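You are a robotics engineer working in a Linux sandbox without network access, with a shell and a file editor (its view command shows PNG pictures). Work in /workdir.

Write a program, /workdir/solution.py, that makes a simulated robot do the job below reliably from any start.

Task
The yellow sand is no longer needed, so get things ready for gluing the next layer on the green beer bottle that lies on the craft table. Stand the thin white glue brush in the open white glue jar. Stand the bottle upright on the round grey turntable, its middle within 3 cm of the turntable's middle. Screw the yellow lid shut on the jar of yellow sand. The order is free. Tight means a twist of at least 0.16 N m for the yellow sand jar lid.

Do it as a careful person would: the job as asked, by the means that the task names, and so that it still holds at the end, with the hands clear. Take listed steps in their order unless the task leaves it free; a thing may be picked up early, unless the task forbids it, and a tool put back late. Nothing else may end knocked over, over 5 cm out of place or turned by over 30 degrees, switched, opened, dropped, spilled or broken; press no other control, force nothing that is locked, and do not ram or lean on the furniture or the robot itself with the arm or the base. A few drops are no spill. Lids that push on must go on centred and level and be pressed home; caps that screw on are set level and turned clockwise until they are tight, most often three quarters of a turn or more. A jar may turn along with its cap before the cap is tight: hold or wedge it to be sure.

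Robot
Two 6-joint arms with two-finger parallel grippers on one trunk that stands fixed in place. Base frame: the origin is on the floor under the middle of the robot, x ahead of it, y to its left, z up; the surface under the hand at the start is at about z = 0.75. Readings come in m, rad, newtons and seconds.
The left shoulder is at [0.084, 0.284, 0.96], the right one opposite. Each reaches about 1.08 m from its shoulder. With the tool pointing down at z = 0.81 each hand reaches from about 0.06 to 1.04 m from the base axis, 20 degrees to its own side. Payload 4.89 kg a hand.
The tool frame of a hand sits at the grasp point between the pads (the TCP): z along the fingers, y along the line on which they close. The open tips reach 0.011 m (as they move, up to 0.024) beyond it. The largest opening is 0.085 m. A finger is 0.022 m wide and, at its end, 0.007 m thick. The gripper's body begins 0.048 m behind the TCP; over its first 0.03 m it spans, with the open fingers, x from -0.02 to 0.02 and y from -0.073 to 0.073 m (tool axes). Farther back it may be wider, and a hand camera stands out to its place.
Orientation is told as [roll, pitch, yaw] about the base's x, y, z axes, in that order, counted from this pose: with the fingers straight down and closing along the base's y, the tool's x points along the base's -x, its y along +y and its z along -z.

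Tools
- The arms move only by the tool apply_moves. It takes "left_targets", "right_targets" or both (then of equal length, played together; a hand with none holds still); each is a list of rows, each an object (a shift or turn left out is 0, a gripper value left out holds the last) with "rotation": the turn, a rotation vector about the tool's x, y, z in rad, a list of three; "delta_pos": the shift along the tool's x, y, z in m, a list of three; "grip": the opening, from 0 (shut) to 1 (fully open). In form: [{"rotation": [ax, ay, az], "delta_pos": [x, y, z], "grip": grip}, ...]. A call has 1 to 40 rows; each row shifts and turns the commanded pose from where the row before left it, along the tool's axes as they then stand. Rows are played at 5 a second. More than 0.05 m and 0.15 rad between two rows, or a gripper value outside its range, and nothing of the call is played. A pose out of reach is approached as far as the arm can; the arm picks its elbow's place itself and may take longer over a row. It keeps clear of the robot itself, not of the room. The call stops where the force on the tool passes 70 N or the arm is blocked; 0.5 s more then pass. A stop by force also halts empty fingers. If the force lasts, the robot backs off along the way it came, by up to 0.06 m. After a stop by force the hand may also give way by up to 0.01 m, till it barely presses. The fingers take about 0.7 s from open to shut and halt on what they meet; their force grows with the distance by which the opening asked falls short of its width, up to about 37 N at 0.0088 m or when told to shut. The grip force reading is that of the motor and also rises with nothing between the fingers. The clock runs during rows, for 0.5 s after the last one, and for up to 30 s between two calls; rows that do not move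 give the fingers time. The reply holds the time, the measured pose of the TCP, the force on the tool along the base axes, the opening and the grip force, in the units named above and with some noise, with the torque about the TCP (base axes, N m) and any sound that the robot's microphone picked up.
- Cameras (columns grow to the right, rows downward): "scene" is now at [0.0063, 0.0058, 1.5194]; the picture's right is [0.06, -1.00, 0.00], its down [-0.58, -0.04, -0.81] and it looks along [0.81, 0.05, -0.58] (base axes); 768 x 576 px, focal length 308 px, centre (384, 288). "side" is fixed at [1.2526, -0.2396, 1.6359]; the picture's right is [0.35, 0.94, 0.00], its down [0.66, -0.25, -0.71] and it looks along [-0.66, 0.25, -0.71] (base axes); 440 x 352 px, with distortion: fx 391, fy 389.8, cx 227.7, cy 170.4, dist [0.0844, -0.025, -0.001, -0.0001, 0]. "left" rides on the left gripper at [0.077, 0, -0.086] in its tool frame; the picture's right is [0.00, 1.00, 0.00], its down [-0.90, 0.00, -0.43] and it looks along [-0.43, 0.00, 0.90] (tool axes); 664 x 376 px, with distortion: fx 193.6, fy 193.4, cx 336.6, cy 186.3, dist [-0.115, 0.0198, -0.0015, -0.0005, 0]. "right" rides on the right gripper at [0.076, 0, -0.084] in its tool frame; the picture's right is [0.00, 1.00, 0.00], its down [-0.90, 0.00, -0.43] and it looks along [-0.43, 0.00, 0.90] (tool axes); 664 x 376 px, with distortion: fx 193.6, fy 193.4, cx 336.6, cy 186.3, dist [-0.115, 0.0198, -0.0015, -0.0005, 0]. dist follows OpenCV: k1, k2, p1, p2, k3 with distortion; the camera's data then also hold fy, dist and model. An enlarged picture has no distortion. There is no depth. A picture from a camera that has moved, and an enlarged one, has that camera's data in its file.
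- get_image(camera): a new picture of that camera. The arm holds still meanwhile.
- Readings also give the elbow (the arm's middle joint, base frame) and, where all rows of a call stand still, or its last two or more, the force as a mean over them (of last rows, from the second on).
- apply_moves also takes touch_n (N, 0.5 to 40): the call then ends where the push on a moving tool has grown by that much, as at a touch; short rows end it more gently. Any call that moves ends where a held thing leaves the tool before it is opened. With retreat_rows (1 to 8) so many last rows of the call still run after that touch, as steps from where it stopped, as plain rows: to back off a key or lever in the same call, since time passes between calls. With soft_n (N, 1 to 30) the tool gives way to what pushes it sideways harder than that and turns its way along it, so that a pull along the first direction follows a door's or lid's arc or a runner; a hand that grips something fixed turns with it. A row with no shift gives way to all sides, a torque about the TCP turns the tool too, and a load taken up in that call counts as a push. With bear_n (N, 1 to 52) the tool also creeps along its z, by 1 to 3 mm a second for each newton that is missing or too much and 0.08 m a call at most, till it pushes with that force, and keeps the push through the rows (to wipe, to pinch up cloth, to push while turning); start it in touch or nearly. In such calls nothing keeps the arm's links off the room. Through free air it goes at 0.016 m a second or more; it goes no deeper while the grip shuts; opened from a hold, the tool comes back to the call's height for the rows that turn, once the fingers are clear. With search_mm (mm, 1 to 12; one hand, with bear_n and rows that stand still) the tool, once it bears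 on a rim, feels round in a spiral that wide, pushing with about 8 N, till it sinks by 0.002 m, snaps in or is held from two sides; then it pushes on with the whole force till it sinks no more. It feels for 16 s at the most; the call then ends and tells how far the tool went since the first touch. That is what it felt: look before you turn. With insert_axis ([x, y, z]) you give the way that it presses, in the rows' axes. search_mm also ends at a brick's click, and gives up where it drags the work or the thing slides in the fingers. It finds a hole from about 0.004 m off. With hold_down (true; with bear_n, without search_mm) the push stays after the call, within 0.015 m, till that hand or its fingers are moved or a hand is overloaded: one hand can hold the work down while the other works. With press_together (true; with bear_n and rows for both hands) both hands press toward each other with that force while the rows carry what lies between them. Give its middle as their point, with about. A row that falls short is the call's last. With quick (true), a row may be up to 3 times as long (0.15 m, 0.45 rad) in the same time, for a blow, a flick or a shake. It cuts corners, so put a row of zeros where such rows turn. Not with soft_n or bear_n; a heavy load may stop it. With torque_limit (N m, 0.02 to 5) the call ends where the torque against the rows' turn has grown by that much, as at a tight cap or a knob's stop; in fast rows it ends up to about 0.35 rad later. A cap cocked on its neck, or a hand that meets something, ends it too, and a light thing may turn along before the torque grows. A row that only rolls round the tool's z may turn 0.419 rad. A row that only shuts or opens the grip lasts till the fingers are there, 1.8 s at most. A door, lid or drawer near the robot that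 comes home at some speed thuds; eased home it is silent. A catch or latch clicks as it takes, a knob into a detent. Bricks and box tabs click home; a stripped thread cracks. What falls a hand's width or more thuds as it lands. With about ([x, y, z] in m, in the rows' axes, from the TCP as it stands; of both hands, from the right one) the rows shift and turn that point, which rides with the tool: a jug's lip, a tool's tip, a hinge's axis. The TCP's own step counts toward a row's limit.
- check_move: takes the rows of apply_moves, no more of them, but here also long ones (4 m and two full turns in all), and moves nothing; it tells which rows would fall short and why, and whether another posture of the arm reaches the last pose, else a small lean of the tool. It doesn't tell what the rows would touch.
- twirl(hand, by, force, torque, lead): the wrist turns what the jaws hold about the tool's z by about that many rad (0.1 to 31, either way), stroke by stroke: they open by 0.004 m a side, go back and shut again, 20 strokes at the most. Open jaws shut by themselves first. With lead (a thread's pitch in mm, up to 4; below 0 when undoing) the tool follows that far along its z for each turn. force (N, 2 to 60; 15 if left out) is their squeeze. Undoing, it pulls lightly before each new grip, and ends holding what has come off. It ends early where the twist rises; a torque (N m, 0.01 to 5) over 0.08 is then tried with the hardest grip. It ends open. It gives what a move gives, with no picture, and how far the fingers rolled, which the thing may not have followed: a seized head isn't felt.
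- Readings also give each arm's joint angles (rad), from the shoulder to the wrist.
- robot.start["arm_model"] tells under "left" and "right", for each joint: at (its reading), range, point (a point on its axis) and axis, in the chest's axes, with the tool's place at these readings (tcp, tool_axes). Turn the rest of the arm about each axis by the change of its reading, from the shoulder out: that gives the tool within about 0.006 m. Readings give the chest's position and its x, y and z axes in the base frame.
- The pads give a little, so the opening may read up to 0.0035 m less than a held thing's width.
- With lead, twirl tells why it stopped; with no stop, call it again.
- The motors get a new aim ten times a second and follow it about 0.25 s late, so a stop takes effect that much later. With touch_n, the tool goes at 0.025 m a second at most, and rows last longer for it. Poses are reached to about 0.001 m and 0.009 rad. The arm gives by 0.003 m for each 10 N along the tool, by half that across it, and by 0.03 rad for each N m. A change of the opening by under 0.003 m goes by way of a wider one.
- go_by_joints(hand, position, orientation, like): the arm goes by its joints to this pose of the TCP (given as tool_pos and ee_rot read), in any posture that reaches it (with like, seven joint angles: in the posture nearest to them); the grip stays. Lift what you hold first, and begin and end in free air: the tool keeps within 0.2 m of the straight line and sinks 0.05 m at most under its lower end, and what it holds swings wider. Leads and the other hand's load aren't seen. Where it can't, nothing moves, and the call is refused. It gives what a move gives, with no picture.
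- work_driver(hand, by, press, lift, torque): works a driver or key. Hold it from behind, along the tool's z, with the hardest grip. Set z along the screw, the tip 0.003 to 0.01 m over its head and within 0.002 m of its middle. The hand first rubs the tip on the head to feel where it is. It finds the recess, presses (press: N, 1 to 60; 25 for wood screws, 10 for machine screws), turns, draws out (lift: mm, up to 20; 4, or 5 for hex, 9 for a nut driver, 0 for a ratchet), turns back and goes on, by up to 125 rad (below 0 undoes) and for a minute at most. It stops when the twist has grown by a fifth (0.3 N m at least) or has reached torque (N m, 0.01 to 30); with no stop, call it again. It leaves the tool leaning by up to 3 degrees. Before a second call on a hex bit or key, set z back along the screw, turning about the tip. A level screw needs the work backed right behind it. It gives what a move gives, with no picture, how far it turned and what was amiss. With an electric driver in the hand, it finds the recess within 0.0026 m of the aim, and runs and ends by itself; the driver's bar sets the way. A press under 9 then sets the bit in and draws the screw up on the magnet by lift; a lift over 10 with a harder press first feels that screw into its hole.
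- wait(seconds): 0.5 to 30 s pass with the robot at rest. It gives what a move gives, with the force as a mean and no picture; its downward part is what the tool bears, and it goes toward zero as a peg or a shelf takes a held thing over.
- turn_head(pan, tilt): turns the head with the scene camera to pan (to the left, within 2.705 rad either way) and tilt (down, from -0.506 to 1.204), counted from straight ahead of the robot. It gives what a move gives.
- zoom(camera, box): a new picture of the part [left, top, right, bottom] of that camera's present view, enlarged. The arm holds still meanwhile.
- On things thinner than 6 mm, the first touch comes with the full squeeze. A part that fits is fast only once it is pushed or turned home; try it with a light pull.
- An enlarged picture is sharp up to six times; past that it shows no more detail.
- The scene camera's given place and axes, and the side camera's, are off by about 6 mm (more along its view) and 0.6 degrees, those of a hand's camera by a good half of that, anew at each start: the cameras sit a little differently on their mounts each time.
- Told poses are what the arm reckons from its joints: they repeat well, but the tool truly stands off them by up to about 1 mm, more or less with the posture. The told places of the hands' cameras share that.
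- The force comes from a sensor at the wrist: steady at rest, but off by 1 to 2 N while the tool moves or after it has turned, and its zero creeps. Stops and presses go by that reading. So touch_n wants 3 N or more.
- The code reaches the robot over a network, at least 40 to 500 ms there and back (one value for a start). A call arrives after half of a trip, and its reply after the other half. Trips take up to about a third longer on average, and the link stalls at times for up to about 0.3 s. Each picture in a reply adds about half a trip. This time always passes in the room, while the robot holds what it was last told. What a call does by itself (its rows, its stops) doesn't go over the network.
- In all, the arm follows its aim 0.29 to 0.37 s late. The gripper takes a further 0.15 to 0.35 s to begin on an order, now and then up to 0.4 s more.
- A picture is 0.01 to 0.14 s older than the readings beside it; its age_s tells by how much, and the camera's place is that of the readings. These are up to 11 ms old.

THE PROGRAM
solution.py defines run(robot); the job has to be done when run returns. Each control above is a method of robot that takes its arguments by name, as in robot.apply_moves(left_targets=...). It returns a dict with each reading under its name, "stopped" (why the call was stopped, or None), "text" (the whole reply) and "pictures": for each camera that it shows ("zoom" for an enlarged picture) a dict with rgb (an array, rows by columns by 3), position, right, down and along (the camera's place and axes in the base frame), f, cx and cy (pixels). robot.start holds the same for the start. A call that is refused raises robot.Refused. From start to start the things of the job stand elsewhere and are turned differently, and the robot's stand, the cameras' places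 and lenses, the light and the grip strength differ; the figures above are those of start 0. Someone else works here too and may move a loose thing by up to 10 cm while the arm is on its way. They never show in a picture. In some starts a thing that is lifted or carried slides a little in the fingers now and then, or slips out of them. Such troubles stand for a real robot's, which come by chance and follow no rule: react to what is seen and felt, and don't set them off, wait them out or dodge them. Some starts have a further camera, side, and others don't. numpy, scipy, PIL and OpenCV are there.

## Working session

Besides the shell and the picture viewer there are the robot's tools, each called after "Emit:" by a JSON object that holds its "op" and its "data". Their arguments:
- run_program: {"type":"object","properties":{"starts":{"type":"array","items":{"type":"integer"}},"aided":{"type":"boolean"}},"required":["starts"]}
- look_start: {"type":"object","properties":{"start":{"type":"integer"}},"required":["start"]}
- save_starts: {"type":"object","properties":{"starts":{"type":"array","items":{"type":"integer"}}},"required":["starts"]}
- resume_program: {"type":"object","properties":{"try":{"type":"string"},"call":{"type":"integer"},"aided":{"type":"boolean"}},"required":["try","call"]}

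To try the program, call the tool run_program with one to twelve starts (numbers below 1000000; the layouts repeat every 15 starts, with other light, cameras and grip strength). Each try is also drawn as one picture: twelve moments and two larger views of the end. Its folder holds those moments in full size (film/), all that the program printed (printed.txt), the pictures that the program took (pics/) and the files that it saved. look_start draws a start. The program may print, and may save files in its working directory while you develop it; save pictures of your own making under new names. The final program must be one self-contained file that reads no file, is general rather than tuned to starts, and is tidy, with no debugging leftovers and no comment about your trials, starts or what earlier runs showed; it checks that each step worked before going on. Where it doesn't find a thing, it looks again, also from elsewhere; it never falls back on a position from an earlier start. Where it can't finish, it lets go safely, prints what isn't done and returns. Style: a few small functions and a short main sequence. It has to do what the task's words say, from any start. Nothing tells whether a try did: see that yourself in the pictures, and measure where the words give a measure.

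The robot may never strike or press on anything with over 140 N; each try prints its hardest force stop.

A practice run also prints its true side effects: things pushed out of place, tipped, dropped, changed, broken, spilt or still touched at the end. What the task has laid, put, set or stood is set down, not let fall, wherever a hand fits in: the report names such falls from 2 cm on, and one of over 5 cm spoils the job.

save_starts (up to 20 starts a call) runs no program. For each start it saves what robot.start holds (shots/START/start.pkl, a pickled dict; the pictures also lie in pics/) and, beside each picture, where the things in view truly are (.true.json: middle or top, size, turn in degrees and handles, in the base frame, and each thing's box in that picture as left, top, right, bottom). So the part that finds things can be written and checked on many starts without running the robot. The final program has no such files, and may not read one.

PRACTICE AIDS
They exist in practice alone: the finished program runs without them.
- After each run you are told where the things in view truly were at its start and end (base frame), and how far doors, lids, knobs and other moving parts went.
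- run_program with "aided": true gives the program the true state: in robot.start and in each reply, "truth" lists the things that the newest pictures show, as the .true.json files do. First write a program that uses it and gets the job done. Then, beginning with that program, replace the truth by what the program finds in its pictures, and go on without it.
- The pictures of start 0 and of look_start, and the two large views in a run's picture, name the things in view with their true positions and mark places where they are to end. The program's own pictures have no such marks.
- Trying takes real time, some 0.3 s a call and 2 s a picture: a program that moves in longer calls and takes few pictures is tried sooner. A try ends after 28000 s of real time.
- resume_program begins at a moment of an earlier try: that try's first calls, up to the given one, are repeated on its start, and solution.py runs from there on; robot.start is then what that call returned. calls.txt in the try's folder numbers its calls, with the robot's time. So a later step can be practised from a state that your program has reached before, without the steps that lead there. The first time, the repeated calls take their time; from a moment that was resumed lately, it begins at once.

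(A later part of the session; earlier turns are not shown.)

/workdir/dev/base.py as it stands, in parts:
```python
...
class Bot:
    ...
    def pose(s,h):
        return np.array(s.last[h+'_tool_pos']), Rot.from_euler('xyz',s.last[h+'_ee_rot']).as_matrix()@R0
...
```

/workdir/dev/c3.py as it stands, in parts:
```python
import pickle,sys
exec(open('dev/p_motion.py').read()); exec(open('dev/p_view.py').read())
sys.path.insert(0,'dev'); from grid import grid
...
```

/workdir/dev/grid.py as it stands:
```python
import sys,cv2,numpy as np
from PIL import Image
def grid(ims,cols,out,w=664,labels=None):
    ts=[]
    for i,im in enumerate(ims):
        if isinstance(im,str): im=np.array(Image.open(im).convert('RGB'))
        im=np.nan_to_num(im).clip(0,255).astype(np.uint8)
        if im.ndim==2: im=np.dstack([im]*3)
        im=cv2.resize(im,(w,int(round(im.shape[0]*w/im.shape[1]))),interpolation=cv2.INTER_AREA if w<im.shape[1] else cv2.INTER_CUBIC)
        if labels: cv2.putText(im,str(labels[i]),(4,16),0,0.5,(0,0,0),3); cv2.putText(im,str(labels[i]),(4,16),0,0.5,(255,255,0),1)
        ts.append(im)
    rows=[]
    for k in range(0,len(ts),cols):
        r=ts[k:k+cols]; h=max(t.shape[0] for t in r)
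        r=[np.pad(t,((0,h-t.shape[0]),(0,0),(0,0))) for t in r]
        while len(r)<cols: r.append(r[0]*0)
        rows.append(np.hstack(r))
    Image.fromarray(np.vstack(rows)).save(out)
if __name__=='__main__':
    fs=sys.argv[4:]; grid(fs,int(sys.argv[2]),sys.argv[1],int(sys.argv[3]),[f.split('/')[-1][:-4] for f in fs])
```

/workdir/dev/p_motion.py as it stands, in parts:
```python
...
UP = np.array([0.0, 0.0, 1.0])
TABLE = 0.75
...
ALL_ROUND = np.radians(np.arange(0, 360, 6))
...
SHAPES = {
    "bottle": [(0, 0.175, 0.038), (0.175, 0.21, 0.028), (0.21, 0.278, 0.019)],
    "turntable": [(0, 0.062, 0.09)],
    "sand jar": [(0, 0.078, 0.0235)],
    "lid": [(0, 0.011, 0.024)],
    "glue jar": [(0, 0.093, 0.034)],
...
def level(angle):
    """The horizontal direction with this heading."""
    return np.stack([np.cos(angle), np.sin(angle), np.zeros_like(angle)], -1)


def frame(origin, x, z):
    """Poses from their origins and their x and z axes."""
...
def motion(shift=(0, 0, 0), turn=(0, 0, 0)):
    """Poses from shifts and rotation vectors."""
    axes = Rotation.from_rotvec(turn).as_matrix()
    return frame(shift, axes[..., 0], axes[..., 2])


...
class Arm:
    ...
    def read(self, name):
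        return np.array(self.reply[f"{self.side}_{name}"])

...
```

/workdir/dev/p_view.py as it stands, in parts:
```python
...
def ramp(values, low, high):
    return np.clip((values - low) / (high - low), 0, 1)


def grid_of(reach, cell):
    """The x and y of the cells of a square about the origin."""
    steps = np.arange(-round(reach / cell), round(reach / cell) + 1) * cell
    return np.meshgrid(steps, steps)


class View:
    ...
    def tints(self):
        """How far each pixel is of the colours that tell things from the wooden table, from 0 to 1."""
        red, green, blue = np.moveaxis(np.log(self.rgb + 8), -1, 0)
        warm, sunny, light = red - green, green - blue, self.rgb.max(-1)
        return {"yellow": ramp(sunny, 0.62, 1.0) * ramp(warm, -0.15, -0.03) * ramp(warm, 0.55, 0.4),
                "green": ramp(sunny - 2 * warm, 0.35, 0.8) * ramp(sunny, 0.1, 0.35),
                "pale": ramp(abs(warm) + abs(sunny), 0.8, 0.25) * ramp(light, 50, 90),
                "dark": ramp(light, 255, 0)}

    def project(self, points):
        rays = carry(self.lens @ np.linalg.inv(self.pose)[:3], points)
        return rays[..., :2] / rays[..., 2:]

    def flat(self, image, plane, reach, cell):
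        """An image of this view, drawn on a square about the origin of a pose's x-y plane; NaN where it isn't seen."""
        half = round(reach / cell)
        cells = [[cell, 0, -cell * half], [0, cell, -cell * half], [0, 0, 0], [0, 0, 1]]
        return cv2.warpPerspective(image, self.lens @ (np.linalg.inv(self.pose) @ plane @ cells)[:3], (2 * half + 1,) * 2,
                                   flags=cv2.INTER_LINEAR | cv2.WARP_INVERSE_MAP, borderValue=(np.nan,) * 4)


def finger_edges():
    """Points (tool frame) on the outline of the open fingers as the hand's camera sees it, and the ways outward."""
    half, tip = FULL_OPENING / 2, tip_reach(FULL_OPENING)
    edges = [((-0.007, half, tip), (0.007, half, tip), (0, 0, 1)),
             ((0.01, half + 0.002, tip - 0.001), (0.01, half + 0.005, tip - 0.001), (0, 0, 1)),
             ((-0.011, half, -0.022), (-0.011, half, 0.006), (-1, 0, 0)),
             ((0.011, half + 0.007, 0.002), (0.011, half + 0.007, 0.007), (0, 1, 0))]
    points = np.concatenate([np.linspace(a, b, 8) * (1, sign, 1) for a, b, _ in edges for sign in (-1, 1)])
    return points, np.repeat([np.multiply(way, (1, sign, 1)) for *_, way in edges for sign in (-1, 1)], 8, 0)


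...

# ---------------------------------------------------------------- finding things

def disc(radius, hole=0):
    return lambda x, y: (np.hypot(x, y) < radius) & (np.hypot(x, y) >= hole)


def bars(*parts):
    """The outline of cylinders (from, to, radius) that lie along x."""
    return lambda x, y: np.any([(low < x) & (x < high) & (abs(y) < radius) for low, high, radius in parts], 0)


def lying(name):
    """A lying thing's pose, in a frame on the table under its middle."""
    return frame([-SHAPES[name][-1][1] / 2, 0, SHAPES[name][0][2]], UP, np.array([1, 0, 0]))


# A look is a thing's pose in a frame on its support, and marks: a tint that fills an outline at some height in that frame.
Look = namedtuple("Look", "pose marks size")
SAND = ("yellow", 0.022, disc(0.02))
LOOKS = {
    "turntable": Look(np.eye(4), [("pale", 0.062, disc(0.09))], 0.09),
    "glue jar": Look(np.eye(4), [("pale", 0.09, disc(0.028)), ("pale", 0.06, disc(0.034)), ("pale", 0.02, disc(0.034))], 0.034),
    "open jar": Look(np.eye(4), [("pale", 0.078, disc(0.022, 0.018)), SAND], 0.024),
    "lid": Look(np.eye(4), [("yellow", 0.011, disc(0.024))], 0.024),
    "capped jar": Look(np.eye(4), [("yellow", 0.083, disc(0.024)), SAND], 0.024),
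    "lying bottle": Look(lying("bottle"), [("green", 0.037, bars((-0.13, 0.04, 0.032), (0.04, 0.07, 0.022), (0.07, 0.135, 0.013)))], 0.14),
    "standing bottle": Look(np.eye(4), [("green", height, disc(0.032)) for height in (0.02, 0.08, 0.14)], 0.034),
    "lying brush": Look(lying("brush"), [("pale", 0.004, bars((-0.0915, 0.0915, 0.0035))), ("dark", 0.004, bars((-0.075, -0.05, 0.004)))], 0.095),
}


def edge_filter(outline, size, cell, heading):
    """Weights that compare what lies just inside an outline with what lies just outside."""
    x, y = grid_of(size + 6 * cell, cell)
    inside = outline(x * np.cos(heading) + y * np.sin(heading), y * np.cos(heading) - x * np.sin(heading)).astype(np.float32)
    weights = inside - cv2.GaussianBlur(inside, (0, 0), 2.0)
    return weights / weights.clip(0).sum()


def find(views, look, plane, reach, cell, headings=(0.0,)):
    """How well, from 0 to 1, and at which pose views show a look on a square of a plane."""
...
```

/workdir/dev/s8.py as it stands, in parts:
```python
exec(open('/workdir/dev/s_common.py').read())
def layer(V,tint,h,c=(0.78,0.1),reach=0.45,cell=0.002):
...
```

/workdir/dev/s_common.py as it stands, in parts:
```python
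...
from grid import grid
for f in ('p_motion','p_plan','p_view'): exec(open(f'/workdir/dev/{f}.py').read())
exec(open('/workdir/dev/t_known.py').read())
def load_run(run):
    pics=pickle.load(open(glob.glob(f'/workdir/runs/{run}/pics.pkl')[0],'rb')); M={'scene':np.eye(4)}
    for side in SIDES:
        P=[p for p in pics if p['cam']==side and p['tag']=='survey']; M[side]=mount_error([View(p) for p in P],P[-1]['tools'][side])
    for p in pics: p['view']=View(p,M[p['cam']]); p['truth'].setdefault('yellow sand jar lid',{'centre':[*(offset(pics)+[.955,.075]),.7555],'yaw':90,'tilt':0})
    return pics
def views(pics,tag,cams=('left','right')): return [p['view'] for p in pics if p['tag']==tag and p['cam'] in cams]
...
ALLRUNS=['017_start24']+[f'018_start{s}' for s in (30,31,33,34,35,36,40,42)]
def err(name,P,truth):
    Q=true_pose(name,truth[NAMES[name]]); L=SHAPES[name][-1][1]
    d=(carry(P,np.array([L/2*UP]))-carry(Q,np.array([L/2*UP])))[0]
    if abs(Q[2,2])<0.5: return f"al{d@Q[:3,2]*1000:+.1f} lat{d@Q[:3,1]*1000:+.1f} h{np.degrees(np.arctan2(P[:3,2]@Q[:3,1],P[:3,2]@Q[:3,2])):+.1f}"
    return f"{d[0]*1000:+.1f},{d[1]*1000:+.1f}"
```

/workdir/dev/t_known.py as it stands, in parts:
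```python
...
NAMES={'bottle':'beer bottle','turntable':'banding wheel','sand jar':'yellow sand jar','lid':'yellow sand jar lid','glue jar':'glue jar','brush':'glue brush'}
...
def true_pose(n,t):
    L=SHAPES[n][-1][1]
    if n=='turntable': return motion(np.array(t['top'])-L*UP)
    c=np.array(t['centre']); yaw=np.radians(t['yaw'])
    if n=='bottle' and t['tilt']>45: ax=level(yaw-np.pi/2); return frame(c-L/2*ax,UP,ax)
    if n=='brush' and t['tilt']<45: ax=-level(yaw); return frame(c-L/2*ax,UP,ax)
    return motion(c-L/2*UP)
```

View /workdir/out/a.png

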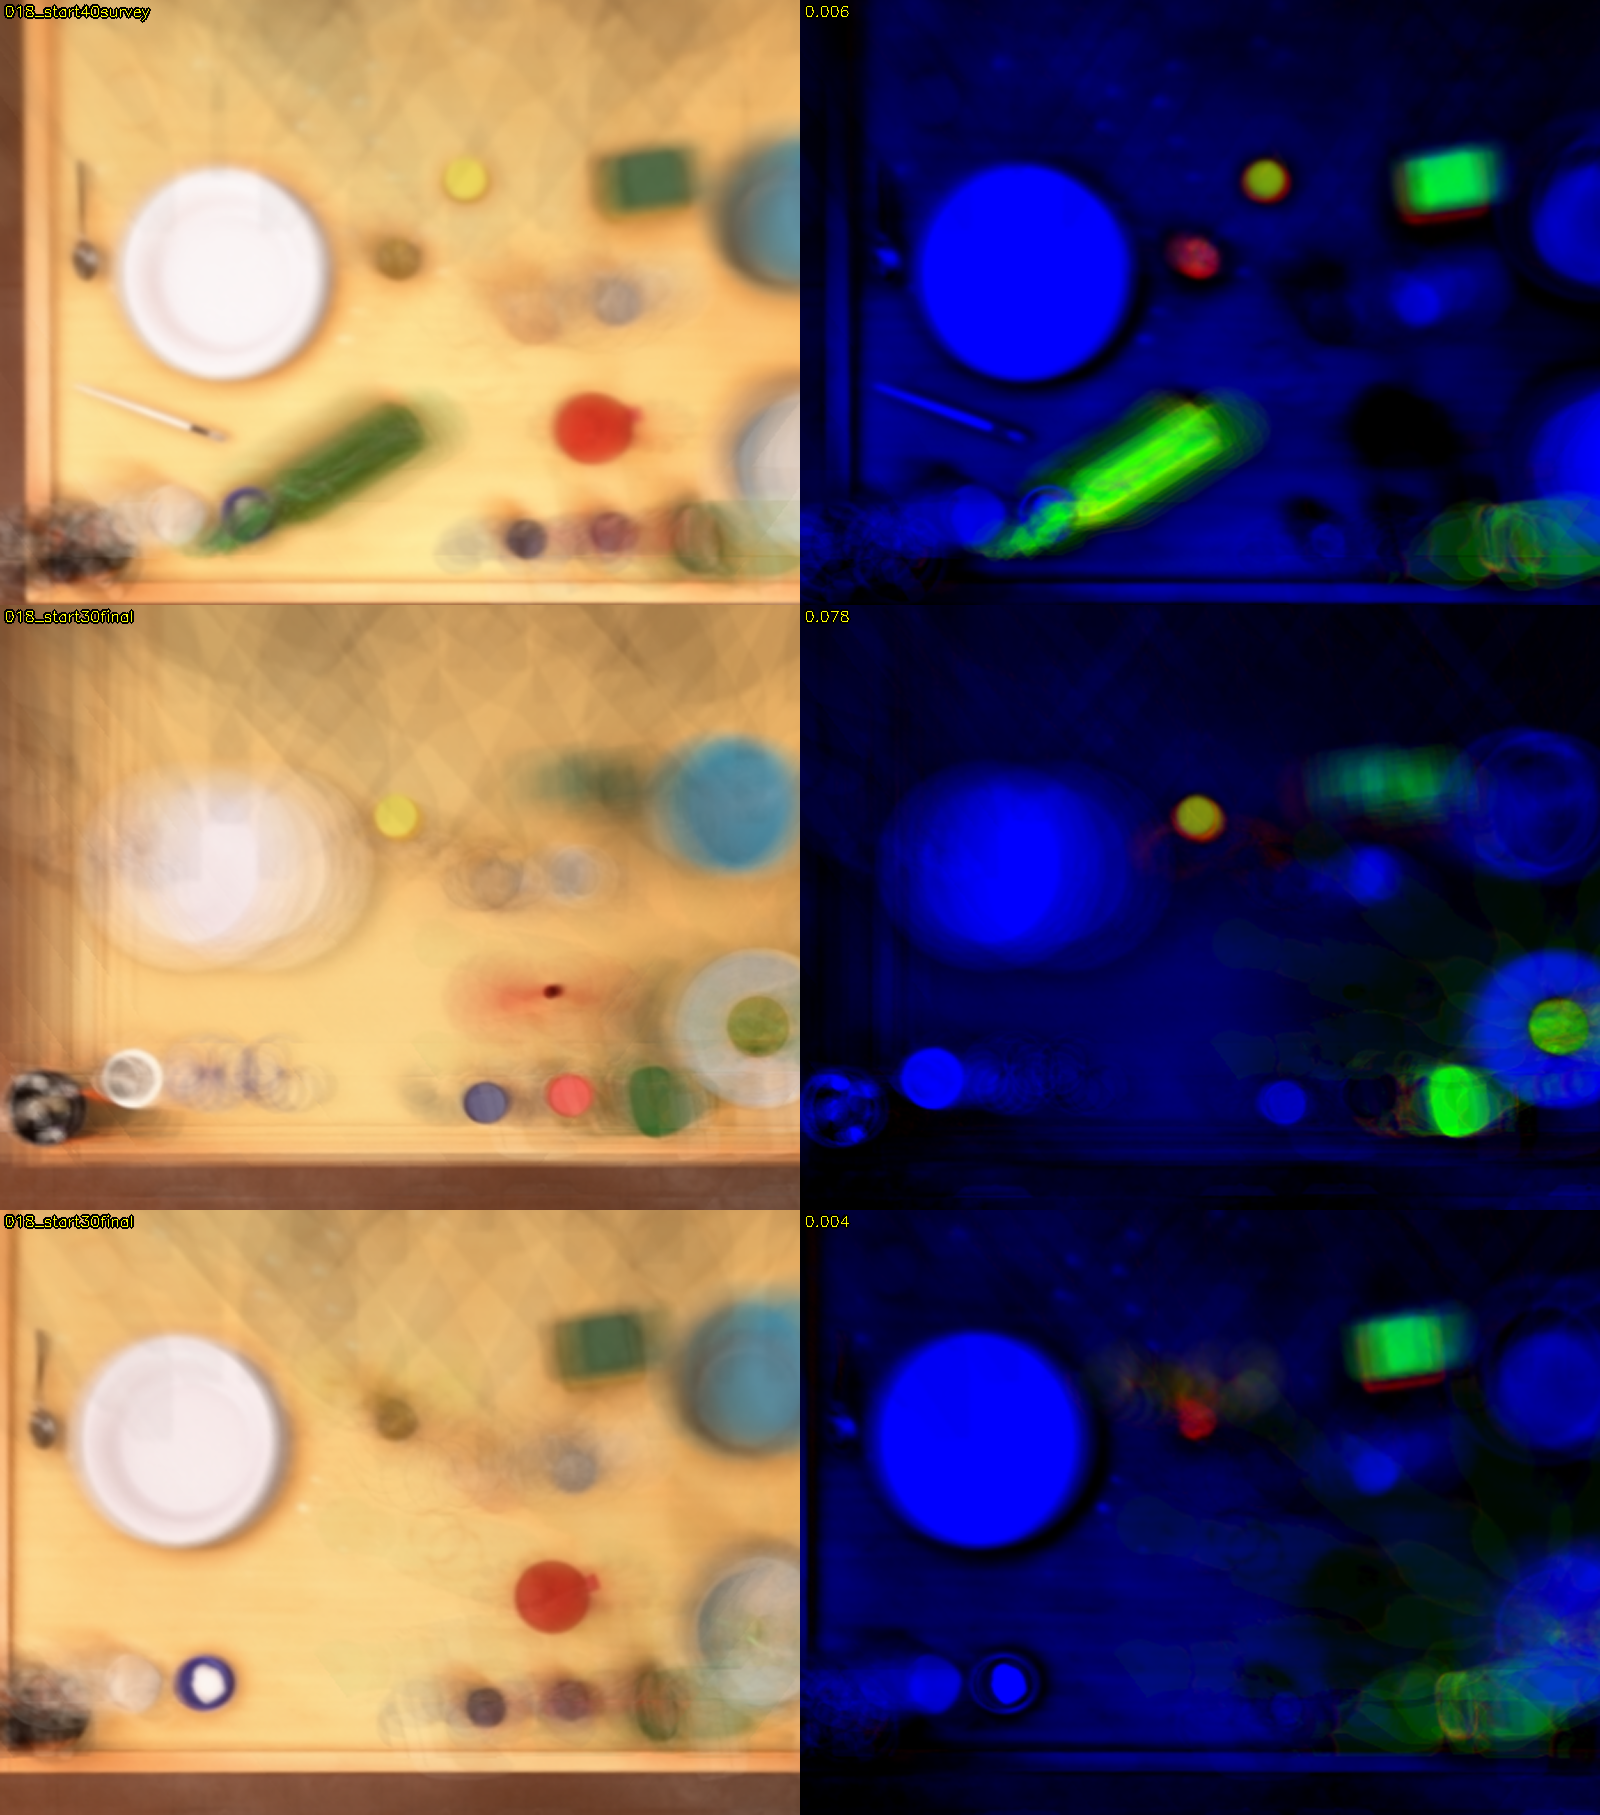

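```bash
cd /workdir; python - <<'E'
s=open('dev/p_view.py').read()
s=s[:s.index("# ---------------------------------------------------------------- finding things")]
s=s.replace('''def grid_of(reach, cell):
    """The x and y of the cells of a square about the origin."""
    steps = np.arange(-round(reach / cell), round(reach / cell) + 1) * cell
    return np.meshgrid(steps, steps)
''','''def grid_of(reach, cell):
    """The x and y of the cells that lie within a reach (or one for x and one for y) of the origin."""
    return np.meshgrid(*(np.arange(-half, half + 1) * cell for half in np.rint(np.ones(2) * reach / cell)))
''')
a=s.index("        warm, sunny, light ="); b=s.index("    def project(")
s=s[:a]+'''        warm, sunny = red - green, green - blue
        light = self.rgb[..., 0] / np.percentile(self.rgb[..., 0], 80)
        yellow = ramp(sunny, 0.6, 0.92) * ramp(warm, -0.15, -0.05) * ramp(warm, 0.55, 0.4)
        pale = ramp(abs(warm) + abs(sunny), 0.75, 0.25) * ramp(light, 0.25, 0.4)
        return {"yellow": yellow, "bright yellow": yellow * ramp(light, 0.6, 0.8), "pale": pale, "white": pale * ramp(light, 0.55, 0.8),
                "green": ramp(sunny - 2 * warm, 0.35, 0.8) * ramp(sunny, 0.1, 0.35), "dark": ramp(light, 1.2, 0)}

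'''+s[b:]
a=s.index("    def flat("); b=s.index("def finger_edges")
s=s[:a]+'''    def flat(self, image, plane, reach, cell):
        """An image of this view, drawn on a grid in a pose's x-y plane; NaN where it isn't seen."""
        x, y = grid_of(reach, cell)
        cells = [[cell, 0, x.min()], [0, cell, y.min()], [0, 0, 0], [0, 0, 1]]
        return cv2.warpPerspective(image, self.lens @ (np.linalg.inv(self.pose) @ plane @ cells)[:3], x.shape[::-1],
                                   flags=cv2.INTER_LINEAR | cv2.WARP_INVERSE_MAP, borderValue=(np.nan,) * 4)


'''+s[b:]
open('dev/p_view.py','w').write(s.rstrip()+'\n')
open('dev/p_find.py','w').write('''

# ---------------------------------------------------------------- finding things

def disc(radius, hole=0):
    return lambda x, y: (hole <= np.hypot(x, y)) & (np.hypot(x, y) < radius)


def bars(*parts):
    """The outline of cylinders (from, to, radius) that lie along x."""
    return lambda x, y: np.any([(low < x) & (x < high) & (abs(y) < radius) for low, high, radius in parts], 0)


def lying(name):
    """A lying thing's pose, in a frame on the table under its middle."""
    return frame([-SHAPES[name][-1][1] / 2, 0, SHAPES[name][0][2]], UP, np.array([1, 0, 0]))


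# How a thing looks: its half size, marks (a tint that fills an outline at some height) and its pose in the marks' frame.
Look = namedtuple("Look", "size marks pose", defaults=[np.eye(4)])
LOOKS = {
    "turntable": Look(0.09, [("pale", 0.062, disc(0.09))]),
    "glue jar": Look(0.034, [("pale", 0.09, disc(0.028)), ("pale", 0.06, disc(0.034)), ("pale", 0.02, disc(0.034))]),
    "open jar": Look(0.024, [("pale", 0.078, disc(0.022, 0.018)), ("yellow", 0.022, disc(0.02))]),
    "capped jar": Look(0.024, [("bright yellow", 0.078, disc(0.024))]),
    "lid": Look(0.024, [("bright yellow", 0.006, disc(0.024))]),
    "lying bottle": Look(0.14, [("green", 0.037, bars((-0.13, 0.04, 0.032), (0.04, 0.07, 0.022), (0.07, 0.135, 0.013)))], lying("bottle")),
    "standing bottle": Look(0.034, [("green", height, disc(0.032)) for height in (0.02, 0.08, 0.14)]),
    "lying brush": Look(0.095, [("white", 0.004, bars((-0.045, 0.0915, 0.0035))), ("dark", 0.004, bars((-0.068, -0.045, 0.0035)))], lying("brush")),
    "standing brush": Look(0.004, [("white", 0.15, disc(0.004))]),
}


def edge_filter(outline, size, cell, heading):
    """Weights that compare what lies just inside an outline with what lies just outside."""
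    width = max(1.5 * cell, 0.0015)
    x, y = grid_of(size + 3 * width, cell / 3)
    inside = outline(x * np.cos(heading) + y * np.sin(heading), y * np.cos(heading) - x * np.sin(heading))
    inside = cv2.blur(inside.astype(np.float32), (3, 3))[len(x) // 2 % 3::3, len(x) // 2 % 3::3]
    weights = inside - cv2.GaussianBlur(inside, (0, 0), width / cell)
    return weights / weights.clip(0).sum()


def match(views, look, plane, reach, cell, headings):
    """How well, from 0 to 1, and in which frame the views best show a look's marks on a part of a plane."""
    border = round((look.size + 0.005) / cell) + 5
    layers = []
    for tint, height, _ in look.marks:
        flats = np.array([view.flat(view.tints[tint], plane @ motion(height * UP), reach + border * cell, cell) for view in views])
        layers.append(np.nansum(flats, 0) / np.maximum(np.isfinite(flats).sum(0), len(views) / 5, dtype=np.float32))
    x, y = grid_of(reach + border * cell, cell)
    inner, matches = np.s_[border:-border, border:-border], []
    for heading in headings:
        fits = [cv2.filter2D(layer, -1, edge_filter(mark[2], look.size, cell, heading)) for layer, mark in zip(layers, look.marks)]
        fit = np.prod(np.clip(fits, 0, 1), 0)[inner] ** (1 / len(fits))
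        best = np.argmax(fit)
        matches.append((fit.flat[best], plane @ frame([x[inner].flat[best], y[inner].flat[best], 0], level(heading), UP)))
    return max(matches, key=lambda found: found[0])


def find(views, look, plane, reach, coarse, fine):
    """How well and at which pose the views show a look, searched on a coarse grid and then on a fine one."""
    lies = look.pose[2, 2] == 0
    plane = match(views, look, plane, reach, coarse, ALL_ROUND if lies else [0.0])[1]
    fit, plane = match(views, look, plane, 3 * coarse, fine, np.radians(np.arange(-4, 4.1, 0.5)) if lies else [0.0])
    return fit, plane @ look.pose
''')
s=open('dev/s_common.py').read().replace("('p_motion','p_plan','p_view')","('p_motion','p_plan','p_view','p_find')"); open('dev/s_common.py','w').write(s)
E
cat > dev/s7.py <<'E'
exec(open('/workdir/dev/s_common.py').read())
OF={'turntable':'turntable','glue jar':'glue jar','open jar':'sand jar','lid':'lid','capped jar':'sand jar','lying bottle':'bottle','standing bottle':'bottle','lying brush':'brush','standing brush':'glue jar'}
for run in sys.argv[1:] or ALLRUNS:
    pics=load_run(run)
    for tag in ('survey','final'):
        V=views(pics,tag)
        if not V: continue
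        T=[p for p in pics if p['tag']==tag][-1]['truth']; t=time.time(); out=[]
        for k,look in LOOKS.items():
            base=motion([0.8,0,TABLE+(0.062 if k=='standing bottle' else 0)]); reach=np.array([0.4,0.75])
            if k=='standing brush': base=true_pose('glue jar',T['glue jar']); reach=0.035
            sc,P=find(V,look,base,reach,0.004,0.0015)
            e=err(OF[k],P,T) if np.linalg.norm((P-true_pose(OF[k],T[NAMES[OF[k]]]))[:3,3])<0.03 and k!='standing brush' else 'X'
            out.append(f"{k[:3]+k.split()[-1][:2]} {sc*100:.0f}({e.replace('+','')})")
        print(run[9:],tag[0],' '.join(out),f'{time.time()-t:.0f}s')
E
python dev/s7.py
```

```text
24 s turtu 32(1.0,1.0) gluja 15(-0.5,2.5) opeja 12(0.5,0.0) capja 3(X) lidli 22(-3.0,-3.0) lyibo 25(al-0.8 lat-3.8 h1.0) stabo 3(X) lyibr 20(al-5.5 lat0.3 h0.0) stabr 11(X) 8s
24 f turtu 27(1.0,1.0) gluja 14(-0.5,2.5) opeja 12(0.5,0.0) capja 3(X) lidli 23(-3.0,-3.0) lyibo 7(X) stabo 13(-1.5,1.5) lyibr 6(X) stabr 25(X) 7s
30 s turtu 40(-0.5,-0.5) gluja 15(-0.5,-1.5) opeja 6(-1.0,-2.5) capja 3(X) lidli 26(-1.5,-1.5) lyibo 28(al-0.3 lat-4.7 h-1.0) stabo 3(X) lyibr 26(al-4.7 lat0.1 h0.0) stabr 12(X) 7s
30 f turtu 35(-0.5,-1.5) gluja 15(-0.5,-3.0) opeja 2(X) capja 18(-3.5,-2.5) lidli 4(X) lyibo 6(X) stabo 12(0.0,0.5) lyibr 7(X) stabr 19(X) 7s
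31 s turtu 36(-2.5,1.5) gluja 14(0.0,-1.0) opeja 10(-5.0,1.5) capja 3(X) lidli 27(-2.5,3.0) lyibo 26(al4.4 lat-2.3 h-0.5) stabo 4(X) lyibr 19(al-4.2 lat0.3 h0.0) stabr 14(X) 7s
33 s turtu 33(1.0,1.0) gluja 15(-0.5,2.5) opeja 12(1.5,-2.5) capja 2(X) lidli 25(-0.5,1.0) lyibo 30(al1.1 lat-1.7 h0.0) stabo 4(X) lyibr 19(al-2.4 lat-1.2 h0.0) stabr 10(X) 7s
33 f turtu 29(1.0,-0.5) gluja 15(-0.5,2.5) opeja 2(0.5,1.0) capja 21(0.5,-1.5) lidli 3(X) lyibo 6(X) stabo 13(-3.5,-1.5) lyibr 7(X) stabr 18(X) 7s
34 s turtu 40(1.5,-2.5) gluja 15(0.0,-5.0) opeja 15(-0.5,-3.5) capja 3(X) lidli 27(0.5,-3.5) lyibo 28(al-3.6 lat-3.1 h0.0) stabo 4(X) lyibr 24(al-5.9 lat2.7 h0.5) stabr 10(X) 7s
35 s turtu 30(-0.5,-0.5) gluja 14(0.5,-0.5) opeja 10(-1.0,-2.5) capja 3(X) lidli 29(1.0,-3.0) lyibo 28(al-0.4 lat-3.2 h-0.5) stabo 3(X) lyibr 18(al-4.7 lat0.1 h0.0) stabr 9(X) 7s
36 s turtu 37(-1.5,-1.0) gluja 15(-0.5,-2.5) opeja 12(-2.0,-2.5) capja 3(X) lidli 31(-1.5,-1.0) lyibo 27(al1.3 lat-2.2 h-0.5) stabo 4(X) lyibr 24(al-5.0 lat0.8 h0.5) stabr 12(X) 7s
36 f turtu 31(-1.5,-1.0) gluja 14(-0.5,-2.5) opeja 2(X) capja 23(-2.0,-3.5) lidli 4(X) lyibo 7(X) stabo 12(-1.5,-0.5) lyibr 9(X) stabr 21(X) 6s
40 s turtu 31(1.5,1.5) gluja 14(1.5,1.5) opeja 8(2.5,0.0) capja 2(X) lidli 17(0.5,-1.0) lyibo 31(al0.2 lat-0.5 h-0.5) stabo 4(X) lyibr 20(al-2.0 lat2.8 h0.0) stabr 11(X) 7s
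42 s turtu 35(-1.0,-0.5) gluja 15(1.5,2.5) opeja 13(0.0,0.5) capja 2(X) lidli 28(0.5,1.0) lyibo 31(al0.1 lat-1.5 h-0.5) stabo 5(X) lyibr 24(al-3.5 lat-0.5 h-0.0) stabr 15(X) 7s
```

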